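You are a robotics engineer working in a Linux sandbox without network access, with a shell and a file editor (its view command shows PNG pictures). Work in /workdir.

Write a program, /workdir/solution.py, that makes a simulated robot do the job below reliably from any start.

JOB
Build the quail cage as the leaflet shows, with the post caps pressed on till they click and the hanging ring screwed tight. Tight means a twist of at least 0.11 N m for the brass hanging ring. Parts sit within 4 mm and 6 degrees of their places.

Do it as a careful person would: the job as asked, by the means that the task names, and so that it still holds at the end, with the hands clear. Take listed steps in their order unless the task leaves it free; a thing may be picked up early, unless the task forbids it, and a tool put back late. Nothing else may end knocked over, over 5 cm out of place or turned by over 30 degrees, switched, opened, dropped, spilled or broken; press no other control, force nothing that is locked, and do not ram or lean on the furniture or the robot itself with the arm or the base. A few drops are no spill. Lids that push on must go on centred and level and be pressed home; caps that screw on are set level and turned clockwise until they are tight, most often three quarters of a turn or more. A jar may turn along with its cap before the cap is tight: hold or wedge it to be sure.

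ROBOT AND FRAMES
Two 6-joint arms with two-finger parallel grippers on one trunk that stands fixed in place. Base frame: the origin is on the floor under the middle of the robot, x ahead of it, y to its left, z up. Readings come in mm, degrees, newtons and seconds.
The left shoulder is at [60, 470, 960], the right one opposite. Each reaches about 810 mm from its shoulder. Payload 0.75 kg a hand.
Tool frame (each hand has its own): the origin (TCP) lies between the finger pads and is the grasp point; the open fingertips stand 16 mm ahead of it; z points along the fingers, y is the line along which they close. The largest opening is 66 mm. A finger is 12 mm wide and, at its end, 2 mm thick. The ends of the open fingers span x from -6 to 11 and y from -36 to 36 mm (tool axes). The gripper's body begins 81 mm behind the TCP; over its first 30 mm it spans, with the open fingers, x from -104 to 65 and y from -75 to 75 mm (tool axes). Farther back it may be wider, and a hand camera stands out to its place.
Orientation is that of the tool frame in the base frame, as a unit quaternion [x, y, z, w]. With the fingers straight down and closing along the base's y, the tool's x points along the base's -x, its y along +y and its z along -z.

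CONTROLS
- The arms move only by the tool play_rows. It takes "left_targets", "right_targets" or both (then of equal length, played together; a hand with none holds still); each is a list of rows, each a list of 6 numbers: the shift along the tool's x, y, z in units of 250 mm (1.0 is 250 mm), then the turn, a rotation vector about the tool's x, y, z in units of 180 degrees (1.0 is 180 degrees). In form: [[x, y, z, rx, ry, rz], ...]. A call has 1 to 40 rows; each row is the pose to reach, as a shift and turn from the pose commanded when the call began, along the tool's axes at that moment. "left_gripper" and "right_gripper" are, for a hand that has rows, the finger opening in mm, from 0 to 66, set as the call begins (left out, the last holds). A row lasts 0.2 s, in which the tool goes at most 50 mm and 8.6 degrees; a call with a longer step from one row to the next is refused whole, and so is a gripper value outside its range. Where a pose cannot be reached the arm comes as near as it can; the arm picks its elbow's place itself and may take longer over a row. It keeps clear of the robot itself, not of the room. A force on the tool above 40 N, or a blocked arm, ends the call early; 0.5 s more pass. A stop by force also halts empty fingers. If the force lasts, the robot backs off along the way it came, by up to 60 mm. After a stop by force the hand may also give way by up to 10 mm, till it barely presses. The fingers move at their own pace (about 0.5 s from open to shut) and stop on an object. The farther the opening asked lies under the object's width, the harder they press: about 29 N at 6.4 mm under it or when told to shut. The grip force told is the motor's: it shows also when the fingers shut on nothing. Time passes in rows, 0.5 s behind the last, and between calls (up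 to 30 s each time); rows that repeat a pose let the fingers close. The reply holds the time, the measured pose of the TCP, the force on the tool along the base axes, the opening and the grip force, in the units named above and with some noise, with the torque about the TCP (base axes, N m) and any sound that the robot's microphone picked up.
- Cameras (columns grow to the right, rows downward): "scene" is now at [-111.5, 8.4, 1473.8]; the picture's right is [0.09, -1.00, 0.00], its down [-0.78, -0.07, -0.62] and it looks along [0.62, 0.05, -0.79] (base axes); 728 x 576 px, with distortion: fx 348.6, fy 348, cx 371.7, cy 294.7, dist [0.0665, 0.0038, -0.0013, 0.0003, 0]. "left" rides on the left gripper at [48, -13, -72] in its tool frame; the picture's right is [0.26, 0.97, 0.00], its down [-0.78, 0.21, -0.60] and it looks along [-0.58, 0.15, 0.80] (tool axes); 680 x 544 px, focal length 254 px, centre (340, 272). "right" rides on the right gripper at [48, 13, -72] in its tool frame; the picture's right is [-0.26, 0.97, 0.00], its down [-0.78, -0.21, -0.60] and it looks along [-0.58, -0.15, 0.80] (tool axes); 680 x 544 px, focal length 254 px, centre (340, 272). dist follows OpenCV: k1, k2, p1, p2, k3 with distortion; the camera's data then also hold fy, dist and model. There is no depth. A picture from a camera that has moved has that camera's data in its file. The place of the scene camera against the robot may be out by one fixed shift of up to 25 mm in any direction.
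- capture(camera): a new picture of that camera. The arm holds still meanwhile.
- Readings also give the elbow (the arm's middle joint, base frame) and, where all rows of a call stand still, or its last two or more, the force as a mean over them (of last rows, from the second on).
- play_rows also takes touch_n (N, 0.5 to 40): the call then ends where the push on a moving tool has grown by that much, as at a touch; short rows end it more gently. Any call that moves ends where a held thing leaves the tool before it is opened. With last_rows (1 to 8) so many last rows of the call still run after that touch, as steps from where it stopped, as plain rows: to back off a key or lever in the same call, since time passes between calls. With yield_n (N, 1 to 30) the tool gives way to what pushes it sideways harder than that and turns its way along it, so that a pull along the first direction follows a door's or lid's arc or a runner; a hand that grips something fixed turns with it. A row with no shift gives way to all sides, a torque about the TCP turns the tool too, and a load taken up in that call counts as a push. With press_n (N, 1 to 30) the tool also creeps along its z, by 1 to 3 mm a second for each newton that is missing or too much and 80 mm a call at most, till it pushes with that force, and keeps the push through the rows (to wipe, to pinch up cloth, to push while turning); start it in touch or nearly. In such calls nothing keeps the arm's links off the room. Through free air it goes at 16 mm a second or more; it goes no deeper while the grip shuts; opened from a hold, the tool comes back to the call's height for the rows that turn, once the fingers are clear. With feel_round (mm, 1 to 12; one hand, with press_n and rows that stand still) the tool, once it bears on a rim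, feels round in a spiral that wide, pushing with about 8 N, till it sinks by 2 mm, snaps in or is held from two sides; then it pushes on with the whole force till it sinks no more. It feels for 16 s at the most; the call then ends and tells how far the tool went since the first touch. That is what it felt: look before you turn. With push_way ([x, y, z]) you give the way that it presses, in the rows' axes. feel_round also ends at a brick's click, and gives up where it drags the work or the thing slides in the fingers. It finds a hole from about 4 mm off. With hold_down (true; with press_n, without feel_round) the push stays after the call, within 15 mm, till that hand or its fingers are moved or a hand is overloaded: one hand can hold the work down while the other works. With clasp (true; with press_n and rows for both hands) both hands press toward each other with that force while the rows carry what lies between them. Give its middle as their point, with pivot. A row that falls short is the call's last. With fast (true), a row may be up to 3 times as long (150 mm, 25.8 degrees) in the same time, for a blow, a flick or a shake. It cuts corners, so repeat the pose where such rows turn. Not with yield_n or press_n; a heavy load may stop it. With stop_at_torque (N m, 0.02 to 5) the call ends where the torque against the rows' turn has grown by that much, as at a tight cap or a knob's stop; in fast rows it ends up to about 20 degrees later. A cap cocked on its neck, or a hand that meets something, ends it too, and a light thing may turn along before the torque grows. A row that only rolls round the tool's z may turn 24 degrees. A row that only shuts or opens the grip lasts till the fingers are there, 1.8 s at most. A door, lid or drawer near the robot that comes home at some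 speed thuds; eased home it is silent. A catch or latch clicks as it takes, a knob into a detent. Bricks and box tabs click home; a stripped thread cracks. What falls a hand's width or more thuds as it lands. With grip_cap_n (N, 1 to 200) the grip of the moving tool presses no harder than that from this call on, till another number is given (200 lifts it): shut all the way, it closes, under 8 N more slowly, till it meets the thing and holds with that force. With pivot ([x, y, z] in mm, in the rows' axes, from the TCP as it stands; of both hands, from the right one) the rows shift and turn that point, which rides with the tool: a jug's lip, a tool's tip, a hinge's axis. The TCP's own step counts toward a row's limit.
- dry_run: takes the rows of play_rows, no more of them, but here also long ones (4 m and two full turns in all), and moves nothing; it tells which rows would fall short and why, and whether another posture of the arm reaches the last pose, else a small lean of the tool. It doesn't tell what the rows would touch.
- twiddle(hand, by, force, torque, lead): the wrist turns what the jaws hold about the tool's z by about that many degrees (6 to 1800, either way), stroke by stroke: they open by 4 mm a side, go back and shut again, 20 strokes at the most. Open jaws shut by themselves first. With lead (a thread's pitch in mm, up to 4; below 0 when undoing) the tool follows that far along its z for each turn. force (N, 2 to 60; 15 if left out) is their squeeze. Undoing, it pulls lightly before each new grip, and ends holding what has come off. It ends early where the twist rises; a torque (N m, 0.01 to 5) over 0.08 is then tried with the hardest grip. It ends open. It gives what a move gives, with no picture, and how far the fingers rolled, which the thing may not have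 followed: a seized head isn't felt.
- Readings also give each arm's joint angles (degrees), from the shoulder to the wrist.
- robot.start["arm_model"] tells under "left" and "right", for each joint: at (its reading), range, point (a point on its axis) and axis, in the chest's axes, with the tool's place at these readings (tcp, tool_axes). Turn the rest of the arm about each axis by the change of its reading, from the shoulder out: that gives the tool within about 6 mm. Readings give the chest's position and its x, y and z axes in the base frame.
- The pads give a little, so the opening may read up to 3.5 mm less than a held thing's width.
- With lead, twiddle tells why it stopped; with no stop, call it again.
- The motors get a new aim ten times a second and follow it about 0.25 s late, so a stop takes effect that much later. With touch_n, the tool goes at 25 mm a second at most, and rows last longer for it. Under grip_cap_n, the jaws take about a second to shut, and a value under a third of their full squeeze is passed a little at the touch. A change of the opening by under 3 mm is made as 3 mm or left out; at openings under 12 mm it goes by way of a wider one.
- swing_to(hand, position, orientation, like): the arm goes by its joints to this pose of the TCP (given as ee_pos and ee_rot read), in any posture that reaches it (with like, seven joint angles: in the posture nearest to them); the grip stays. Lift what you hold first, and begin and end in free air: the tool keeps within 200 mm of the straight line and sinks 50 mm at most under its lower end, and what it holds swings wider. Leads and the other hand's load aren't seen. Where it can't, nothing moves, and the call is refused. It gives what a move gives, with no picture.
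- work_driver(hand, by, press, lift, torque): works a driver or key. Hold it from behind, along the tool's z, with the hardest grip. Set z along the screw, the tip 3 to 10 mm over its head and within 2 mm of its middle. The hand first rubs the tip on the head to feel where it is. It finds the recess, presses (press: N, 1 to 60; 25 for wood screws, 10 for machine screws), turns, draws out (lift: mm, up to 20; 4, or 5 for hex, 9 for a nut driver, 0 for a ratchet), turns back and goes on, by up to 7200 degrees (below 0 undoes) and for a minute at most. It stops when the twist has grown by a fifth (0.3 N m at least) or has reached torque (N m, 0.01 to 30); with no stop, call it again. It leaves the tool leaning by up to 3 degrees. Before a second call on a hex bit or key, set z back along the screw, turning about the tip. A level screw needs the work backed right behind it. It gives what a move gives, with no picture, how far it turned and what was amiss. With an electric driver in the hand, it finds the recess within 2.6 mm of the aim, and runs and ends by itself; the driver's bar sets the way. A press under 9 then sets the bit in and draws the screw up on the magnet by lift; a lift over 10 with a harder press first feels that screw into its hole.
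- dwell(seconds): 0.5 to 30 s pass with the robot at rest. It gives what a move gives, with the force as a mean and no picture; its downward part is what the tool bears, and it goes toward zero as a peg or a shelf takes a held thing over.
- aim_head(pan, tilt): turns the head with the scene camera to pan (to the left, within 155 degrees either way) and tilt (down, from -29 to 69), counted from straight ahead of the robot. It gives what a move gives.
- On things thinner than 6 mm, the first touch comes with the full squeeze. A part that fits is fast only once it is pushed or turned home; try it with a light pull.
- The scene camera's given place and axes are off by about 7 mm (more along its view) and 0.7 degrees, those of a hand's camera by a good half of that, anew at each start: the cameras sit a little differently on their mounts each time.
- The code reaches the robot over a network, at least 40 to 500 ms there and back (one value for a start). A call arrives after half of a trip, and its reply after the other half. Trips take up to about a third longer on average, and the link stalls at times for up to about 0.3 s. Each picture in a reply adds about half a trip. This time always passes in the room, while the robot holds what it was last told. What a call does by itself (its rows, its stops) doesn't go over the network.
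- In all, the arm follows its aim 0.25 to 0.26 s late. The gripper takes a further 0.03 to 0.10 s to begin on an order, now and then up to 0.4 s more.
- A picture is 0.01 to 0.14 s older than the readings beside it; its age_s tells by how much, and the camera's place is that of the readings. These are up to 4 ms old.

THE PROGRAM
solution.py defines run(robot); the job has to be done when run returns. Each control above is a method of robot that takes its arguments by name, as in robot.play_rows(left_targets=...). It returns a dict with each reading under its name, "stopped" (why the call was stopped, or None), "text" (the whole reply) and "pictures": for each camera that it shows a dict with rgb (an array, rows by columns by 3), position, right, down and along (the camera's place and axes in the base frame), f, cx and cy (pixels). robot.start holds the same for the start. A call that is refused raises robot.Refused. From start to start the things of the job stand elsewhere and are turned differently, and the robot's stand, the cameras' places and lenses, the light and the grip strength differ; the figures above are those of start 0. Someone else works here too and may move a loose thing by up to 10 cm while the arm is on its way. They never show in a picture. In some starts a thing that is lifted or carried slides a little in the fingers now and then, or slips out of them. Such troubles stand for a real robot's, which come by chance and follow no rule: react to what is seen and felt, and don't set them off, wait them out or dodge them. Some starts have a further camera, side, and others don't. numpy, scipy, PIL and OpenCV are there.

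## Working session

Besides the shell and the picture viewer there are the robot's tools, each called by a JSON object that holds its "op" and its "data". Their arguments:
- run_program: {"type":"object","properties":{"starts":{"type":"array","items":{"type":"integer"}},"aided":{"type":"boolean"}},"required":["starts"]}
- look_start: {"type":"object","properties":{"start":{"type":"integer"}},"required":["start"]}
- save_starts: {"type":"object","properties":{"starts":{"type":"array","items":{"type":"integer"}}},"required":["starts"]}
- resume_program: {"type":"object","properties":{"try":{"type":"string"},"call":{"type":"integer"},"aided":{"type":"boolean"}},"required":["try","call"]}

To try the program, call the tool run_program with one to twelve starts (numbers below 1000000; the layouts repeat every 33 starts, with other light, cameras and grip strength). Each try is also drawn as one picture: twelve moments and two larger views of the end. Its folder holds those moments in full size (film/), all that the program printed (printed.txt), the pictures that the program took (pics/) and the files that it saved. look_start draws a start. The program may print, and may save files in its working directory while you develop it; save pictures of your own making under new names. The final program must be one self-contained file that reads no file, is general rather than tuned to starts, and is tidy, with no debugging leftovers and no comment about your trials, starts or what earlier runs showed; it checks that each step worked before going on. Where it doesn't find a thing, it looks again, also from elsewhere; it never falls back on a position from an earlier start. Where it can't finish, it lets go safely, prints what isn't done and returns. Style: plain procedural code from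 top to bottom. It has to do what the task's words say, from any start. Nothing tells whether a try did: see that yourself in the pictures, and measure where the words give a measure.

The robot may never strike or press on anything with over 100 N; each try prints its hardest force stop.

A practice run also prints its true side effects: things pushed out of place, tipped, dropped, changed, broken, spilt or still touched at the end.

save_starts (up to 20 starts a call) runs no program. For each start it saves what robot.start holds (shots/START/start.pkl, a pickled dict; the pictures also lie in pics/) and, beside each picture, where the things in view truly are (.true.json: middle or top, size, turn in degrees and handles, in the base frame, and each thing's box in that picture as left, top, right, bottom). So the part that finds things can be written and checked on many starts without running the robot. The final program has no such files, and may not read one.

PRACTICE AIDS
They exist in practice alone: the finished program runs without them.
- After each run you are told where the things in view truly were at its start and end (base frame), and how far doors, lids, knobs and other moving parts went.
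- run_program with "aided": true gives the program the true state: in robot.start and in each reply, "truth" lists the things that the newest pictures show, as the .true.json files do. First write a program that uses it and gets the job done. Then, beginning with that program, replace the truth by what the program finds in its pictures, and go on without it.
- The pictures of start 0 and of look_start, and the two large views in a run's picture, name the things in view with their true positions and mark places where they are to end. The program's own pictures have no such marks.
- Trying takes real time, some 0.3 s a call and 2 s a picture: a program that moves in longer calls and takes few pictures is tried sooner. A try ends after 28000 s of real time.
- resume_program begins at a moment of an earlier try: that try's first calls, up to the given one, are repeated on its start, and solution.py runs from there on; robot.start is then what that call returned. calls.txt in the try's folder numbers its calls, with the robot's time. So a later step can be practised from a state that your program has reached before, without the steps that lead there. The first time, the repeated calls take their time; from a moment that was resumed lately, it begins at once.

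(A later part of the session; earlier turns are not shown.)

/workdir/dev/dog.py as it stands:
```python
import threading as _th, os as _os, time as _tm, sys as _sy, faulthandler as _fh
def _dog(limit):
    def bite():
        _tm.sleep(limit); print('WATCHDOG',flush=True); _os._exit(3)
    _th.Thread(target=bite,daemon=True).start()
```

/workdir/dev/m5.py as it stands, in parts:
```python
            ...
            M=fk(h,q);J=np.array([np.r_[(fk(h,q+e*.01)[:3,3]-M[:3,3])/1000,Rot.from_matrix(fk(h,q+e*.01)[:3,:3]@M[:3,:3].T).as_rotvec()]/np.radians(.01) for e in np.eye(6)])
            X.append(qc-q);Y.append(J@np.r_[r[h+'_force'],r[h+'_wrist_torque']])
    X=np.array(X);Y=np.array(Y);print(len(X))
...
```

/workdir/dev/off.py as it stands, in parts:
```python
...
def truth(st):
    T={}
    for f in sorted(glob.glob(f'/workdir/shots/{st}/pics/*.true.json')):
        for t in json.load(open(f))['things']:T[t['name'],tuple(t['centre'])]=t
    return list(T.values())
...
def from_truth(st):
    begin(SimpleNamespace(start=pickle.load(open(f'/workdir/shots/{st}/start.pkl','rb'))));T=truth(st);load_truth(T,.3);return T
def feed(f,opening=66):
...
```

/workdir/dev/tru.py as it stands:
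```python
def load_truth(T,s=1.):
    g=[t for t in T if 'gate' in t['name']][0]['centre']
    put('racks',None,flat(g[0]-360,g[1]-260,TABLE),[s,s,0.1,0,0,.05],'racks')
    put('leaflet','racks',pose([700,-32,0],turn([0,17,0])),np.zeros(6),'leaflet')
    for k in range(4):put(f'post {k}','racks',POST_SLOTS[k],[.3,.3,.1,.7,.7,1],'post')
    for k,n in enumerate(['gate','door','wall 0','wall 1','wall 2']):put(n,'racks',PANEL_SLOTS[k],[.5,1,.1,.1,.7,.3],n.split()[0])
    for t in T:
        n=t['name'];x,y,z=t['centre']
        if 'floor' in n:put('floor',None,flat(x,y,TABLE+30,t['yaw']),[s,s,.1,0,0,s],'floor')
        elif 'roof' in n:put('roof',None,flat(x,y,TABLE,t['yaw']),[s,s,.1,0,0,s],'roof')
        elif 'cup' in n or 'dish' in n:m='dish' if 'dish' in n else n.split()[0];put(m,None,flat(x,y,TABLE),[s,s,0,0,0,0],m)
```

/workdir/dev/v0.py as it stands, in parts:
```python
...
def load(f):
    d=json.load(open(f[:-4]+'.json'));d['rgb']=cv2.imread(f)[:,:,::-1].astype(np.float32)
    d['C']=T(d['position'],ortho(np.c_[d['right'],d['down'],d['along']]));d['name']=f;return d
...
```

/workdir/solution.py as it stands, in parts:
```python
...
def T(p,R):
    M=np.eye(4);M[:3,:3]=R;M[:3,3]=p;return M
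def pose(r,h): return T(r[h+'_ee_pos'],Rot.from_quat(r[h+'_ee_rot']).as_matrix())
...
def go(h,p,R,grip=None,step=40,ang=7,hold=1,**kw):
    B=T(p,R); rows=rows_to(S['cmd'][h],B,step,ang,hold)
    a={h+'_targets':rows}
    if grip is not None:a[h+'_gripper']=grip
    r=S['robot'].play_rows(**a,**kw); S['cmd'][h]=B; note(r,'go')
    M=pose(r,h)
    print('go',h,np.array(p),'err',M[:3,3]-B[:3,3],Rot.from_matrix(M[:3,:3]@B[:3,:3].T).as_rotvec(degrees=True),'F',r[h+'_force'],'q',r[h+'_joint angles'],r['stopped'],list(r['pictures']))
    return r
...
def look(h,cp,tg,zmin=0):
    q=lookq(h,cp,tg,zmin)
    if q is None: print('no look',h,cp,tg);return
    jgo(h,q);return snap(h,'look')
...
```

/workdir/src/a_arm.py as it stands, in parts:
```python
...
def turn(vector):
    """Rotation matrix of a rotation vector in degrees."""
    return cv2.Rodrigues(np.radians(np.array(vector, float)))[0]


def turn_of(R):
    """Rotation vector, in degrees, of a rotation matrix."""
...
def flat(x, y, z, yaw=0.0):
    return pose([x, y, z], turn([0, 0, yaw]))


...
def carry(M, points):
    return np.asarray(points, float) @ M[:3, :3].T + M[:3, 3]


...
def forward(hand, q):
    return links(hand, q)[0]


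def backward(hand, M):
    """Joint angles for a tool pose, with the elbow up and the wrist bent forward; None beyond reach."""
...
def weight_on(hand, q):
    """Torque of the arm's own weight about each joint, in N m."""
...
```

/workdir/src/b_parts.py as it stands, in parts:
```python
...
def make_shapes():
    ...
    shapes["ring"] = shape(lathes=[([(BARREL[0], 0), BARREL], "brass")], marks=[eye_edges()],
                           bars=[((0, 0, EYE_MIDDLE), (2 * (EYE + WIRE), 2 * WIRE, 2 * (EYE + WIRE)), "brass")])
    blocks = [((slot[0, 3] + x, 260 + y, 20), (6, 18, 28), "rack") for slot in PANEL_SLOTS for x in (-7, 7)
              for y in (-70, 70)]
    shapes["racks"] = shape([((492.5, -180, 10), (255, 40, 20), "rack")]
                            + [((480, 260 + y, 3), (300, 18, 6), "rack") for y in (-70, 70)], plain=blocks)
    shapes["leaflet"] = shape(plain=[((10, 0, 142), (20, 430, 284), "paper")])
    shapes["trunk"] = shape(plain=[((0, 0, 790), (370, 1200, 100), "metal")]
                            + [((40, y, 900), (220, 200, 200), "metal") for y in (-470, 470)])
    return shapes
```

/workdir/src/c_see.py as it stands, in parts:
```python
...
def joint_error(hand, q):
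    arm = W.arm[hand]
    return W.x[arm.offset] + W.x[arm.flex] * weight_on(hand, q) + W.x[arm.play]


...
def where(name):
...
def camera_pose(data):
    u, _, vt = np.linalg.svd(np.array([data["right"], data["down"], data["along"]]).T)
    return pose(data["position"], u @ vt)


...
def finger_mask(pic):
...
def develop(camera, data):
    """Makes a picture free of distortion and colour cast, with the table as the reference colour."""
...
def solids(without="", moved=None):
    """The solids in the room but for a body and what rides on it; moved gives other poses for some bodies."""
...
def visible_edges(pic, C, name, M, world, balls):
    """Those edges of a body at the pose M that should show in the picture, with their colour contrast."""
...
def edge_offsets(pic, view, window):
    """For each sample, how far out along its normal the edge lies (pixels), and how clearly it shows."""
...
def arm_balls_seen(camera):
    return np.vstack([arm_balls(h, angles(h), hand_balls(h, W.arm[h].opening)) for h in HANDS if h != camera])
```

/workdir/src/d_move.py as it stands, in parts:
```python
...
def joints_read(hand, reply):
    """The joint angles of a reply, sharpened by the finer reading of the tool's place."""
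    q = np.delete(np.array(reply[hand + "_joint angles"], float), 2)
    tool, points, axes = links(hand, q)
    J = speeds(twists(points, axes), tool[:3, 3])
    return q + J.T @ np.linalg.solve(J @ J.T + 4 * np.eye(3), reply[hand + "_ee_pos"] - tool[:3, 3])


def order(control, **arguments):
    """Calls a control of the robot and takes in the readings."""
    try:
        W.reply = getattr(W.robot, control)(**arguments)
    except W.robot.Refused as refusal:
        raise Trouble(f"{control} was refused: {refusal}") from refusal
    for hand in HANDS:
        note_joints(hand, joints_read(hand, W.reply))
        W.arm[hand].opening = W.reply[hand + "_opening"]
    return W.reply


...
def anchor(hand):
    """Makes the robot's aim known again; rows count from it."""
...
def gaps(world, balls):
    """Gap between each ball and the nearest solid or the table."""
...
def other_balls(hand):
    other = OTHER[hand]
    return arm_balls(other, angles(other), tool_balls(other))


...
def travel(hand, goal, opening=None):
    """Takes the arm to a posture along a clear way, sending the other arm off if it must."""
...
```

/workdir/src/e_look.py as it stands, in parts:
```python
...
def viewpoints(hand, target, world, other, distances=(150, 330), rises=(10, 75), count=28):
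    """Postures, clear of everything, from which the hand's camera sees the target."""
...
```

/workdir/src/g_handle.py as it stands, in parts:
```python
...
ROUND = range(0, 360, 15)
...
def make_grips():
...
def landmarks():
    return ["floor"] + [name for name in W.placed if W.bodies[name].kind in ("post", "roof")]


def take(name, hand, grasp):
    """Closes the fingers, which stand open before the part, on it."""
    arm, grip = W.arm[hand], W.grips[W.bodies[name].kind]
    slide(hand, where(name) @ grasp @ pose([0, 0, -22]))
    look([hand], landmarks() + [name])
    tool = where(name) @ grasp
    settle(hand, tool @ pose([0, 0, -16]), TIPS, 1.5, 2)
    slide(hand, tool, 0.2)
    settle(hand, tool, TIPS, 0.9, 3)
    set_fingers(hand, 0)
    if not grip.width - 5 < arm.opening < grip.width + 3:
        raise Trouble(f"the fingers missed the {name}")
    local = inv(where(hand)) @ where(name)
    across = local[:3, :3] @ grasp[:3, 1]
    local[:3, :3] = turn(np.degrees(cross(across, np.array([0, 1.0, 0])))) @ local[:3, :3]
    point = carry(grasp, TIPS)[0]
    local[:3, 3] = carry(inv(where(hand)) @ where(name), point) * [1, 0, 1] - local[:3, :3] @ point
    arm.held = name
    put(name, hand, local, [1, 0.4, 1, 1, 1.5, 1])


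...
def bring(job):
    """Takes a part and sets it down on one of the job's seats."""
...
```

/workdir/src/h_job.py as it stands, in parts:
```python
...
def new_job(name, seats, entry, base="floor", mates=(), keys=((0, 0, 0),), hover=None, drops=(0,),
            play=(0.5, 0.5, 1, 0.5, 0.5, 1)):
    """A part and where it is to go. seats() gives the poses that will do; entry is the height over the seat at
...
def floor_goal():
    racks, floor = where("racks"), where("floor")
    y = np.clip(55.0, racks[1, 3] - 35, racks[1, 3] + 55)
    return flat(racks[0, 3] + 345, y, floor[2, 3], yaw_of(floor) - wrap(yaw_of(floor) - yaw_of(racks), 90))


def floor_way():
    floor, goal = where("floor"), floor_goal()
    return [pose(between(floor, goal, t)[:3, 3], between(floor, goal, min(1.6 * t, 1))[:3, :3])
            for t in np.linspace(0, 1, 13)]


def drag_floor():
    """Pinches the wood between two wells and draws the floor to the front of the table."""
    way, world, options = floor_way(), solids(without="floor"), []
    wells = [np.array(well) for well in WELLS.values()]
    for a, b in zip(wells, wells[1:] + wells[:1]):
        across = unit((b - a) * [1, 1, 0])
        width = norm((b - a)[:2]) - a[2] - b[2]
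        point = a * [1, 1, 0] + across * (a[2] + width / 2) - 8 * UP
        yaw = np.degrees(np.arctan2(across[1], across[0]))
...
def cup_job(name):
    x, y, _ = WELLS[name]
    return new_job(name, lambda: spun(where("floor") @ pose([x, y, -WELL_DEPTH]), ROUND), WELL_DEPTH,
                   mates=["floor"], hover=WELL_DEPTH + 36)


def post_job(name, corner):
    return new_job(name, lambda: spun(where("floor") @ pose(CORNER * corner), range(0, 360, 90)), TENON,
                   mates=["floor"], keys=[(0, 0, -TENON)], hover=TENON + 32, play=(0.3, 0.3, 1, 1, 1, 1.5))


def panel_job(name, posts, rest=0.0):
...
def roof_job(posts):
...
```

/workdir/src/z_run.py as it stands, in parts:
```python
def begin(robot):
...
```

```bash
cd /workdir; sed -i 's/((40, y, 900), (220, 200, 200), "metal")/((40, y, 870), (200, 170, 140), "metal")/' src/b_parts.py; (python3 dev/kin.py 0,-10 0,40 0,90 0,140 & python3 dev/kin.py 50,-60 50,90 50,140 > /tmp/k2; wait; cat /tmp/k2)
```

```text
0 -10 y -55 P r0.1/30 r0.1/30 r0.1/30 r0.1/30 W l0.5/20 l0.4/20 l1.1/40 G l2.8/20/d16 l2.8/20/d16 l4.9/20/d56 NONE R r0.3/0 
0 -10 y -20 P r0.2/40 r0.1/30 r0.1/30 r0.1/30 W l0.4/20 l0.3/10 l1.0/40 G l2.8/20/d16 l2.8/20/d16 l4.4/10/d48 NONE R r0.4/10 
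0 -10 y 15 P r0.2/40 r0.1/30 r0.1/30 r0.1/30 W l0.2/10 l0.2/0 l0.7/30 G l2.8/0/d40 l2.8/20/d16 l3.1/20/d16 l5.5/30/d64 R r0.5/10 
0 -10 y 50 P r0.5/50 r0.1/30 r0.1/30 r0.1/30 W l0.2/0 l0.1/0 l0.6/30 G l2.8/0/d40 l2.8/20/d16 l2.8/20/d16 l3.4/20/d16 R r0.6/20 
0 40 y -5 P r0.2/40 r0.1/30 r0.1/30 r0.1/30 W l0.3/10 l0.3/10 l0.9/30 G l2.7/20/d16 l2.7/20/d16 l4.1/10/d48 NONE R r0.4/10 
0 40 y 30 P r0.4/50 r0.1/30 r0.1/30 r0.1/30 W l0.2/10 l0.2/0 l0.6/30 G l2.8/20/d16 l2.7/20/d16 l2.8/20/d16 l4.8/20/d56 R r0.6/20 
0 40 y 65 P l0.4/50 r0.1/30 r0.1/30 r0.1/30 W l0.2/0 l0.1/0 l0.5/20 G l2.8/0/d40 l2.7/20/d16 l2.7/20/d16 l2.9/20/d16 R r0.8/30 
0 40 y 100 P l0.4/50 r0.2/40 r0.1/30 r0.1/30 W l0.1/0 l0.1/0 l0.4/20 G l2.8/0/d40 l2.8/20/d16 l2.7/20/d16 l2.7/20/d16 R r0.8/30 
0 90 y 45 P l0.2/40 r0.1/30 r0.1/30 r0.1/40 W l0.3/0 l0.1/0 l0.6/30 G l2.7/20/d16 l2.7/20/d16 l2.7/20/d16 l3.8/20/d16 R r0.6/20 
0 90 y 80 P l0.2/40 r0.2/40 r0.1/30 r0.1/40 W l0.1/0 l0.1/0 l0.4/20 G l2.8/20/d16 l2.7/20/d16 l2.7/20/d16 l2.7/20/d16 R r0.8/30 
0 90 y 115 P l0.2/40 r0.4/40 r0.1/30 r0.1/40 W l0.1/0 l0.1/0 l0.3/10 G l2.8/10/d24 l2.8/20/d16 l2.7/20/d16 l2.7/20/d16 R r0.9/40 
0 90 y 150 P l0.2/40 l0.6/50 r0.2/30 r0.1/40 W l0.1/0 l0.1/0 l0.3/10 G l2.8/10/d24 l2.8/10/d24 l2.7/20/d16 l2.7/20/d16 R r1.1/40 
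0 140 y 95 P l0.1/30 r0.1/40 r0.1/40 r0.5/50 W l0.1/0 l0.1/0 l0.4/20 G l2.8/20/d16 l2.7/20/d16 l2.7/20/d16 l2.7/20/d16 R r0.8/30 
0 140 y 130 P l0.1/30 l0.2/40 r0.1/40 r0.5/50 W l0.1/0 l0.1/0 l0.3/10 G l2.8/10/d24 l2.8/20/d16 l2.7/20/d16 l2.7/20/d16 R r0.9/40 
0 140 y 165 P l0.1/30 l0.2/40 r0.1/40 r0.5/50 W l0.1/0 l0.1/0 l0.3/0 G l2.8/10/d24 l2.8/10/d24 l2.7/20/d16 l2.7/20/d16 R r1.2/50 
0 140 y 200 P l0.1/30 l0.2/40 r0.4/50 r1.0/50 W l0.1/0 l0.1/0 l0.2/0 G l2.8/0/d40 l2.8/0/d40 l2.7/20/d16 l2.7/20/d16 R r1.6/50 
50 -60 y -105 P r0.1/30 r0.1/30 r0.1/30 r0.1/30 W l1.0/30 l1.1/40 l4.0/60/d8 G l4.8/20/d56 l4.4/10/d48 NONE NONE R r0.5/10 
50 -60 y -70 P r0.2/30 r0.1/30 r0.1/30 r0.1/30 W l0.9/30 l0.7/30 l3.7/50/d8 G l3.3/20/d16 l2.8/20/d16 NONE NONE R r0.5/10 
50 -60 y -35 P r0.2/40 r0.1/30 r0.1/30 r0.1/30 W l0.5/20 l0.6/20 l3.6/50 G l2.7/20/d16 l2.7/20/d16 l5.4/30/d64 NONE R r0.5/10 
50 -60 y 0 P r0.5/50 r0.1/30 r0.1/30 r0.1/30 W l0.4/20 l0.6/20 l3.6/50 G l2.7/20/d16 l2.7/20/d16 l4.7/20/d56 NONE R r0.6/20 
50 90 y 45 P l0.4/50 r0.1/30 r0.1/40 r0.5/50 W l0.2/10 l0.3/0 l2.5/40 G l2.7/20/d16 l2.7/20/d16 l4.0/10/d48 l4.9/20/d56 R r0.8/30 
50 90 y 80 P l0.4/50 r0.1/40 r0.1/40 r0.5/50 W l0.2/0 l0.2/0 l2.5/40 G l2.7/20/d16 l2.7/20/d16 l2.8/20/d16 l3.2/20/d16 R r0.9/40 
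50 90 y 115 P l0.4/50 r0.5/50 r0.1/40 r0.5/50 W l0.1/0 l0.1/0 l2.5/40 G l2.7/20/d16 l2.7/20/d16 l2.7/20/d16 l2.7/20/d16 R r1.0/40 
50 90 y 150 P l0.4/50 r1.2/60 r0.4/40 r0.5/50 W l0.1/0 l0.1/0 l2.5/40 G l2.8/20/d16 l2.8/20/d16 l2.7/20/d16 l2.7/20/d16 R r1.2/50 
50 140 y 95 P l0.2/40 r0.4/40 r0.4/50 r1.5/60 W l0.2/0 l0.1/0 l5.4/40/d24 G l2.7/20/d16 l2.7/20/d16 l2.7/20/d16 l2.8/20/d16 R r1.0/40 
50 140 y 130 P l0.2/40 l0.5/50 r0.4/50 r1.6/60 W l0.1/0 l0.1/0 l5.4/40/d24 G l2.7/20/d16 l2.7/20/d16 l2.7/20/d16 l2.7/20/d16 R r1.2/40 
50 140 y 165 P l0.2/40 l0.6/50 r0.5/50 r1.6/70 W l0.1/0 l0.1/0 l5.4/40/d24 G l2.8/20/d16 l2.8/20/d16 l2.7/20/d16 l2.7/20/d16 R r1.2/50 
50 140 y 200 P l0.2/40 l0.6/50 r1.0/60 r1.6/70 W l0.1/0 l0.1/0 l5.4/40/d24 G l2.8/20/d16 l2.8/0/d40 l2.7/20/d16 l2.7/20/d16 R NONE 
```

```bash
cd /workdir; python3 - <<'E'
s=open('src/h_job.py').read()
s=s.replace('''    y = np.clip(55.0, racks[1, 3] - 35, racks[1, 3] + 55)
    return flat(racks[0, 3] + 345, y,''','''    y = np.clip(90.0, racks[1, 3] - 35, racks[1, 3] + 58)
    return flat(racks[0, 3] + 338, y,''')
s=s.replace('''def drag_floor():''','''def off_the_way(point, way):
    """Distance of a point from the floor on its way."""
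    return min(norm(np.maximum(np.abs(carry(inv(M), point)[:2]) - 105, 0)) for M in way)


def free_spots(name, way):
    """Places on the table with room for the hand, off the floor's way, the nearest to the part first."""
    world, racks = solids(without=name), where("racks")
    spots = carry(racks, [(x, y, 0) for x in range(275, 560, 25) for y in range(-500, 560, 25)])
    spots = spots[(spots[:, 1] > -490) & (spots[:, 1] < 680)]
    clear = np.ones(len(spots), bool)
    for height, radius in ((30, 58), (110, 70), (170, 85)):
        balls = np.c_[spots + height * UP, np.full(len(spots), radius)]
        clear &= gaps(world, balls) >= min(height - radius, 0) - 0.01
    spots = [spot for spot in spots[clear] if off_the_way(spot, way) > 55]
    return sorted(spots, key=lambda spot: norm(spot - where(name)[:3, 3]) + 0.5 * spot[0])


def lay_job(name, spots):
    rest = pose(-where(name)[:3, 3] * [1, 1, 0]) @ where(name)
    seats = [flat(x, y, 0, yaw) @ rest for x, y, _ in spots for yaw in ROUND]
    return new_job(name, lambda: seats, 0.0, base=None, hover=35, play=(1.5, 1.5, 0.3, 0, 0, 4))


def clear_lane():
    way = floor_way()
    for name in [name for name, body in W.bodies.items() if body.kind in ("cap", "ring", *WELLS)]:
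        if off_the_way(where(name)[:3, 3], way) < 45:
            bring(lay_job(name, free_spots(name, way)[:40:8]))


def drag_floor():''')
open('src/h_job.py','w').write(s)
E
cat > dev/hook.py <<'E'
# ---- development instrumentation (never in the final file)
import pickle,time,traceback,os
np.set_printoptions(precision=2,suppress=True,linewidth=200)
DV=SimpleNamespace(n=0,log=[],truth={},t0=time.time(),quiet=False)
class Proxy:
    def __init__(s,r):s.r=r;s.start=r.start;s.Refused=r.Refused
    def __getattr__(s,k):
        def f(**a):
            r=getattr(s.r,k)(**a);DV.n+=1
            if r.get('truth'):DV.truth=r['truth']
            if r.get('stopped'):say('STOPPED',k,r['stopped'])
            t=r.get('text','')
            for w in('click','thud','crack','sound'):
                if w in t:say('SOUND',[l for l in t.split('\n') if w in l]);break
            return r
        return f
def say(*a):print(f'[{DV.n} {getattr(W,"reply",{}).get("clock",0):.0f}s]',*a,flush=True)
def off6(M,G):return np.r_[(M-G)[:3,3],turn_of(M[:3,:3]@G[:3,:3].T)].round(1)
def wrap_(name,after=None,before=None):
    f=globals()[name]
    def g(*a,**k):
        b=before(*a,**k) if before else None
        r=f(*a,**k)
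        if after:after(r,b,*a,**k)
        return r
    globals()[name]=g
def overlay(pic,names=None,sc=1):
    im=cv2.resize(np.clip(pic.rgb,0,255).astype(np.uint8)[:,:,::-1],None,fx=sc,fy=sc,interpolation=cv2.INTER_CUBIC);C=where(pic.eye);w=solids();b=arm_balls_seen(pic.camera)
    for n in names or [n for n in W.bodies if W.bodies[n].kind]:
        v=visible_edges(pic,C,n,where(n),w,b)
        if not len(v.u):continue
        o,c=edge_offsets(pic,v,1.)
        for p,ok in zip(v.u,(c>0)&(abs(o)<1)):cv2.circle(im,tuple(int(a) for a in np.rint((p+.5)*sc-.5)),1 if sc>1 else 0,(0,255,0) if ok else (255,0,255),-1)
    return im
def state():return {k:v for k,v in vars(W).items() if k not in('robot','shapes','grips','pics','reply')}
def ck(tag):
    pickle.dump((DV.n,state()),open(f'ck_{DV.n}.pkl','wb'));say('CK',tag,'wall %.0f cpu %.0f'%(time.time()-DV.t0,time.process_time()))
def _look(r,b,cams,names):
    say('look',''.join(c[0] for c in cams),{k:round(float(v),2) for k,v in r.items() if v is not None},*[f'{n}:{off6(where(n),M)}' for n,M in b.items() if n in W.bodies and abs(off6(where(n),M)).max()>.7])
    for i,p in enumerate(W.pics):
        k=DV.n-len(W.pics)+1+i;cv2.imwrite(f'o_{k:04d}.jpg',overlay(p,list(r),2),[1,80])
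    pickle.dump((DV.n,state(),cams),open(f'st_{DV.n}.pkl','wb'))
wrap_('look',_look,lambda cams,names:{n:where(n) for n in names})
def _drive(r,b,hand,path,pace=0,opening=None,free=True):
    a=W.arm[hand];DV.log.append((DV.n,hand,b,a.q.copy(),a.aim.copy(),a.way.copy(),free,a.held,path[-1]-joint_error(hand,path[-1])))
    if not DV.quiet:say(' ',hand[0],forward(hand,path[-1])[:3,3].round(1),'err',off6(where(hand),forward(hand,path[-1])),'F',W.reply[hand+'_force'],'' if free else 'c')
wrap_('drive',_drive,lambda hand,*a,**k:(W.arm[hand].q.copy(),W.arm[hand].aim.copy()))
wrap_('set_fingers',lambda r,b,h,o:say('  fingers',o,W.arm[h].opening,W.reply[h+'_finger_force']))
wrap_('anchor',lambda r,b,h:say('  anchor',h,W.arm[h].q-W.arm[h].aim))
wrap_('plan',lambda c,b,job,*a:say('plan',job.name,c and (c.hand,round(c.cost,2),'tilt',np.degrees(np.arccos(-c.grasp[2,2])).round(),c.grasp[:3,3].round(),c.drop)))
wrap_('lower',lambda r,b,*a:say('  lowered to %.1f'%r))
wrap_('bring',None,lambda job:ck(job.name))
def run(robot):
    _dog(DOG);robot=Proxy(robot)
    try:
        if RESUME:
            DV.n,st=pickle.load(open(RESUME,'rb'));vars(W).update(st);W.robot=robot;W.shapes=make_shapes();W.grips=make_grips();W.reply=robot.start
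        dev_run(robot)
    except Exception:traceback.print_exc(file=_sy.stdout)
    finally:
        pickle.dump(DV.log,open('log.pkl','wb'));ck('end')
E
cat > build.sh <<'E'
#!/bin/bash
# build.sh            -> final file;  build.sh main.py [checkpoint] -> development build
cd /workdir
if [ -z "$1" ]; then cat src/*.py | sed -e :a -e '/^\n*$/{$d;N;ba' -e '}' > solution.py
else (cat src/*.py dev/dog.py dev/tru.py dev/hook.py; echo "DOG=${DOG:-3600};RESUME='${2:+/workdir/$2}'"; cat $1) > solution.py; fi
python3 -m py_compile solution.py
E
chmod +x build.sh
cat > dev/t1.py <<'E'
def dev_run(robot):
    if not RESUME:
        begin(robot);load_truth(robot.start['truth'] if isinstance(robot.start['truth'],list) else robot.start['truth']['things'],1.)
        for h in HANDS:
            p=develop(h,robot.start['pictures'][h]);say('fingers',fit(p,h),W.x[W.bodies[h+' eye'].block]);W.arm[h].lens.hidden=finger_mask(p);anchor(h)
        for h,ts in(('left',[(430,200),(480,60),(380,120)]),('right',[(470,-250),(480,-100),(400,-150)])):
            for t in ts:
                t=carry(where('racks'),[*t,30]);travel(h,min(viewpoints(h,t,solids(),other_balls(h),(300,380),(45,75),6),key=strain))
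                look([h],['floor']+[n for n in W.bodies if W.bodies[n].kind and n not in('racks','floor','trunk','leaflet')])
            say(W.x[W.arm[h].offset],W.x[W.arm[h].flex],W.x[W.bodies[h+' eye'].block])
    if 'floor' not in W.placed:
        clear_lane();ck('drag');drag_floor();W.placed.append('floor')
    for n in WELLS:
        if n not in W.placed:bring(cup_job(n));W.placed.append(n)
    F=where('floor');order_=sorted(range(4),key=lambda k:-norm(carry(F,CORNER*QUARTERS[k])-SHOULDER['right']));posts=[None]*4
    for i,k in enumerate(order_):
        posts[k]=n=f'post {i}'
        if n not in W.placed:bring(post_job(n,QUARTERS[k]));W.placed.append(n)
    for i,(a,b) in enumerate([(1,2),(0,1),(3,0)]):
        n=f'wall {i}'
        if n not in W.placed:bring(panel_job(n,[posts[a],posts[b]]));W.placed.append(n)
    for j in(panel_job('gate',posts[2:]),panel_job('door',posts[2:],46),roof_job(posts)):
        if j.name not in W.placed:bring(j);W.placed.append(j.name)
E
sed -i 's/return \["floor"\] + \[name for name in W.placed if/return ["floor"] + [name for name in W.placed if/' src/g_handle.py
cat > dev/fake.py <<'E'
# a dry kinematic robot, to shake out coding errors:  fake.py start
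import sys,pickle,os,glob,json
os.chdir('/tmp');src=open('/workdir/solution.py').read();exec(compile(src,'/workdir/solution.py','exec'))
st=int(sys.argv[1]);T={}
for f in sorted(glob.glob(f'/workdir/shots/{st}/pics/*.true.json')):
    for t in json.load(open(f))['things']:T[t['name'],tuple(t['centre'])]=t
class Fake:
    class Refused(Exception):pass
    def __init__(s):
        s.start=pickle.load(open(f'/workdir/shots/{st}/start.pkl','rb'));s.start['truth']=list(T.values());s.t=0
        s.q={h:joints_read(h,s.start) for h in HANDS};s.c=dict(s.q);s.o={h:66 for h in HANDS};s.w={h:np.zeros(6,int) for h in HANDS}
        s.m={h:inv(forward(h,s.q[h]))@camera_pose(s.start['pictures'][h]) for h in HANDS}
    def rep(s):
        r=dict(stopped=None,text='',clock=s.t)
        for h in HANDS:r.update({h+'_joint angles':np.insert(s.q[h],2,0),h+'_ee_pos':forward(h,s.q[h])[:3,3],h+'_opening':s.o[h],h+'_force':0,h+'_finger_force':0,h+'_wrist_torque':[0,0,0]})
        return r
    def swing_to(s,hand,position,orientation,like):s.c[hand]=np.delete(like,2);return s.rep()
    def dwell(s,seconds):return s.rep()
    def play_rows(s,**a):
        for h in HANDS:
            if h+'_targets' in a:
                A=last=forward(h,s.c[h])
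                for r in a[h+'_targets']:
                    M=A@pose(np.array(r[:3])*250,turn(np.array(r[3:])*180));D=inv(last)@M;last=M;s.t+=.2
                    if norm(D[:3,3])>50 or norm(turn_of(D[:3,:3]))>8.6:raise s.Refused('long row')
                    c=s.c[h]=backward(h,M);l=weight_on(h,c)
                    s.q[h]=np.clip(s.q[h],c+LAG[1]+LAG_LOAD*np.minimum(l,0),c+LAG[0]+LAG_LOAD*np.maximum(l,0))
                if h+'_gripper' in a:s.o[h]=a[h+'_gripper'] or DV.width
        s.t+=.8;return s.rep()
    def capture(s,camera):
        d=dict(s.start['pictures'][camera]);s.t+=.5
        if camera in HANDS:C=forward(camera,s.q[camera])@s.m[camera];d.update(position=C[:3,3],right=C[:3,0],down=C[:3,1],along=C[:3,2])
        return dict(pictures={camera:d})
def fit(pic,name,least=0):return .9
def overlay(*a):return np.zeros((2,2),np.uint8)
DV.width=30;DV.quiet=True
wrap_('take',None,lambda n,*a:setattr(DV,'width',W.grips[W.bodies[n].kind].width))
run(Fake())
E
./build.sh dev/t1.py && time python3 dev/fake.py 0 | grep -v look | tail -70; rm -f /tmp/*.pkl /tmp/o_*.jpg
```

```text
[50 91s]   fingers 66 66.0 0
[53 93s] CK drag wall 2 cpu 2
[59 105s]   fingers 0 56.0 0
[62 112s]   fingers 46.09216244576393 46.09216244576393 0
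[65 117s] CK dish wall 3 cpu 3
[65 117s] plan dish ('left', np.float64(1.3), 'tilt', np.float64(12.0), array([ 4.,  1., 32.]), 0)
[73 132s]   fingers 0 56.0 0
[87 152s]   lowered to -0.5
[88 153s]   fingers 66 66.0 0
[91 155s] CK blue wall 4 cpu 4
[91 155s] plan blue ('left', np.float64(0.9), 'tilt', np.float64(0.0), array([ 3., -1., 33.]), 0)
[100 174s]   fingers 0 42.0 0
[115 195s]   lowered to -0.5
[116 196s]   fingers 56.0 56.0 0
[119 198s] CK yellow wall 4 cpu 5
[119 198s] plan yellow ('left', np.float64(0.72), 'tilt', np.float64(0.0), array([-2., -2., 33.]), 0)
[127 215s]   fingers 0 42.0 0
[141 234s]   lowered to -0.5
[142 235s]   fingers 56.0 56.0 0
[145 237s] CK post 0 wall 5 cpu 6
[145 237s] plan post 0 ('left', np.float64(0.15), 'tilt', np.float64(40.0), array([  0.,   6., 121.]), 0)
[154 254s]   fingers 0 22 0
[169 273s]   lowered to -0.5
[170 274s]   fingers 36 36.0 0
[173 277s] CK post 1 wall 6 cpu 6
[173 277s] plan post 1 ('right', np.float64(0.14), 'tilt', np.float64(40.0), array([ -2.,   0., 124.]), 0)
[182 294s]   fingers 0 22 0
[198 316s]   lowered to -0.5
[199 317s]   fingers 36 36.0 0
[202 319s] CK post 2 wall 7 cpu 7
[202 319s] plan post 2 ('right', np.float64(0.12), 'tilt', np.float64(30.0), array([ -1.,   0., 125.]), 0)
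[210 334s]   fingers 0 22 0
[225 352s]   lowered to -0.5
[226 353s]   fingers 36 36.0 0
[229 356s] CK post 3 wall 7 cpu 8
[229 356s] plan post 3 ('right', np.float64(0.13), 'tilt', np.float64(40.0), array([ -6.,  -0., 121.]), 0)
[238 374s]   fingers 0 22 0
[254 396s]   lowered to -0.5
[255 397s]   fingers 36 36.0 0
[258 399s] CK wall 0 wall 8 cpu 8
[258 399s] plan wall 0 ('left', np.float64(0.13), 'tilt', np.float64(0.0), array([  3.,   0., 144.]), 0)
[266 413s]   fingers 0 6 0
[288 451s]   lowered to -0.5
[289 453s]   fingers 20 20.0 0
[292 455s] CK wall 1 wall 9 cpu 9
[292 455s] plan wall 1 ('left', np.float64(0.09), 'tilt', np.float64(0.0), array([  3.,   0., 144.]), 0)
[302 479s]   fingers 0 6 0
[322 510s]   lowered to -0.5
[323 512s]   fingers 20 20.0 0
[326 514s] CK wall 2 wall 9 cpu 10
[326 514s] plan wall 2 ('left', np.float64(0.38), 'tilt', np.float64(20.0), array([  1.,  -0., 144.]), 0)
[336 537s]   fingers 0 6 0
[356 568s]   lowered to -0.5
[357 569s]   fingers 20 20.0 0
[360 571s] CK gate wall 10 cpu 10
[360 571s] plan gate ('left', np.float64(2.7), 'tilt', np.float64(20.0), array([31.,  0., 51.]), 16)
[371 600s]   fingers 0 6 0
[391 631s]   lowered to 15.5
[392 633s]   fingers 20 20.0 0
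[395 635s] CK door wall 12 cpu 12
[395 635s] plan door ('left', np.float64(0.39), 'tilt', np.float64(20.0), array([-6., -0., 95.]), 0)
[403 649s]   fingers 0 6 0
[422 678s]   lowered to -0.5
[423 680s]   fingers 20 20.0 0
[426 682s] CK roof wall 12 cpu 12
[426 682s] plan roof ('right', np.float64(0.78), 'tilt', np.float64(30.0), array([ 1.,  2., 71.]), 0)
[436 704s]   fingers 0 25 0
[453 728s]   lowered to -0.5
[454 729s]   fingers 39 39.0 0
[457 731s] CK end wall 13 cpu 13
real	0m13.112s
user	0m12.995s
sys	0m0.161s
```

{"op": "run_program", "data": {"starts": [0], "aided": true}}

```text
start 0: the program ran to its end; ended at 212 s after 140 calls; force stops 0; side effects: qafas sand is still touched; picture: runs/008_start0/film.png
truly, at the start (base frame, mm): cage floor middle [541.0, 92.0, 748.0], turned -9.0 degrees; yellow seed cup middle [363.0, 134.0, 749.0], turned 20.0 degrees; blue grit cup middle [298.0, 376.0, 749.0], turned -2.0 degrees; white sand dish middle [373.0, 209.0, 749.0], turned 86.0 degrees; grooved corner post middle [395.0, -90.0, 828.0], turned -90.0 degrees; grooved corner post middle [460.0, -90.0, 828.0], turned -90.0 degrees; grooved corner post middle [525.0, -90.0, 828.0], turned -90.0 degrees; grooved corner post middle [590.0, -90.0, 828.0], turned -90.0 degrees; red feeding gate middle [360.0, 350.0, 762.0], turned -90.0 degrees; teal cage door middle [420.0, 350.0, 785.0], turned -90.0 degrees; barred wall panel middle [480.0, 350.0, 808.0], turned -90.0 degrees; barred wall panel middle [540.0, 350.0, 808.0], turned -90.0 degrees; barred wall panel middle [600.0, 350.0, 808.0], turned -90.0 degrees; domed cage roof middle [563.0, -320.0, 775.0], turned -174.0 degrees; brass post cap middle [351.0, -208.0, 744.0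], turned -170.0 degrees; brass post cap middle [282.0, -237.0, 744.0], turned -149.0 degrees
truly, at the end (base frame, mm): cage floor middle [342.0, 84.0, 748.0], turned -23.0 degrees; yellow seed cup middle [278.0, 263.0, 749.0], turned 124.0 degrees; blue grit cup middle [298.0, 376.0, 749.0], turned -2.0 degrees; white sand dish middle [340.0, 122.0, 789.0], turned -163.0 degrees; grooved corner post middle [395.0, -90.0, 828.0], turned -90.0 degrees; grooved corner post middle [460.0, -90.0, 828.0], turned -90.0 degrees; grooved corner post middle [525.0, -90.0, 828.0], turned -90.0 degrees; grooved corner post middle [590.0, -90.0, 828.0], turned -90.0 degrees; red feeding gate middle [360.0, 350.0, 762.0], turned -90.0 degrees; teal cage door middle [420.0, 350.0, 785.0], turned -90.0 degrees; barred wall panel middle [480.0, 350.0, 808.0], turned -90.0 degrees; barred wall panel middle [540.0, 350.0, 808.0], turned -90.0 degrees; barred wall panel middle [600.0, 350.0, 808.0], turned -90.0 degrees; domed cage roof middle [563.0, -320.0, 775.0], turned -174.0 degrees; brass post cap middle [351.0, -208.0, 744.0], turned -170.0 degrees; brass post cap middle [648.0, -105.0, 744.0], turned -107.0 degrees
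[-0.8  1.3 -2.2  0.3  0.3 -0.1] F [-4.3, 5.0, 1.0] 
[119 192s]   l [343.6 122.5 795.4] err [-0.2  0.1 -1.1  0.1 -0.1 -0.1] F [5.9, -4.7, 6.6] c
[120 193s]   l [343.6 122.5 792.9] err [-0.2  0.1  1.4  0.1 -0.1 -0. ] F [0.5, -0.7, 6.5] c
[121 194s]   l [343.6 122.5 789.9] err [-0.  -0.1  4.4  0.  -0.1 -0.2] F [-0.9, 1.2, 10.8] c
[121 194s]   lowered to 10.9
[122 196s]   l [343.6 122.5 803.4] err [ 0.4 -0.8 -0.6  0.  -0.   0.2] F [-1.6, 1.3, -7.7] c
[124 196s] look lr {'racks': 0.77, 'floor': 0.33, 'dish': 0.74} dish:[-0.5 -0.1  0.8  0.2  0.5  0.3]
[125 198s]   l [343.5 122.6 800.4] err [ 0.  -0.4  0.2 -0.1  0.1  0.1] F [10.0, -10.9, -5.0] 
[126 199s]   l [343.5 122.6 797.9] err [-0.8 -0.2  0.3 -0.2 -0.1  0. ] F [3.0, -2.9, 3.2] 
[127 200s]   l [343.5 122.6 795.4] err [ 0.2 -0.4  0.1 -0.1 -0.3 -0.2] F [-10.2, 10.6, 0.3] c
[128 201s]   l [343.5 122.6 792.9] err [ 0.4 -0.3  1.8 -0.1 -0.2 -0.2] F [-6.0, 6.3, 2.8] c
[129 202s]   l [343.5 122.6 789.9] err [ 0.7 -0.2  4.8 -0.2 -0.   0.1] F [2.0, -1.4, 11.3] c
[129 202s]   lowered to 11.3
[130 203s]   l [343.5 122.6 803.4] err [ 0.7 -0.3  1.5  0.2 -0.3 -0. ] F [-0.5, 1.0, -7.5] c
[132 203s] look lr {'racks': 0.79, 'floor': 0.32, 'dish': 0.75}
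[133 205s]   l [343.5 122.5 800.3] err [ 0.  -0.1  1.6  0.  -0.  -0.3] F [2.5, -1.9, 3.3] 
[134 206s]   l [343.5 122.5 797.8] err [ 0.1  0.1 -0.9 -0.   0.2 -0.1] F [4.3, -3.5, 2.9] 
[135 208s]   l [343.5 122.5 795.3] err [-0.2 -0.9 -0.1 -0.1  0.   0.1] F [2.7, -1.5, 2.7] c
[136 209s]   l [343.5 122.5 792.8] err [-0.2 -0.6  1.4 -0.   0.   0.1] F [3.5, -3.6, 10.9] c
[137 210s]   l [343.5 122.5 789.8] err [ 0.3 -1.   4.  -0.1 -0.2  0.2] F [3.9, -3.8, 12.8] c
[137 210s]   lowered to 10.5
[138 211s]   l [343.5 122.5 803.3] err [ 0.5 -0.6  0.4 -0.   0.2 -0.2] F [-2.4, 1.6, -7.5] c
[140 211s] look lr {'racks': 0.7, 'floor': 0.29, 'dish': 0.87} dish:[-0.3  0.2  0.4  0.5  1.4 -0.1]
Traceback (most recent call last):
  File "solution.py", line 1426, in run
    dev_run(robot)
    ~~~~~~~^^^^^^^
  File "solution.py", line 1444, in dev_run
    if n not in W.placed:bring(cup_job(n));W.placed.append(n)
                         ~~~~~^^^^^^^^^^^^
  File "solution.py", line 1391, in g
    r=f(*a,**k)
  File "solution.py", line 1208, in bring
    set_down(hand, job, choice)
    ~~~~~~~~^^^^^^^^^^^^^^^^^^^
  File "solution.py", line 1178, in set_down
    raise Trouble(f"the {name} does not go into its place")
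<run_path>.Trouble: the dish does not go into its place
[140 211s] CK end wall 330 cpu 8
```

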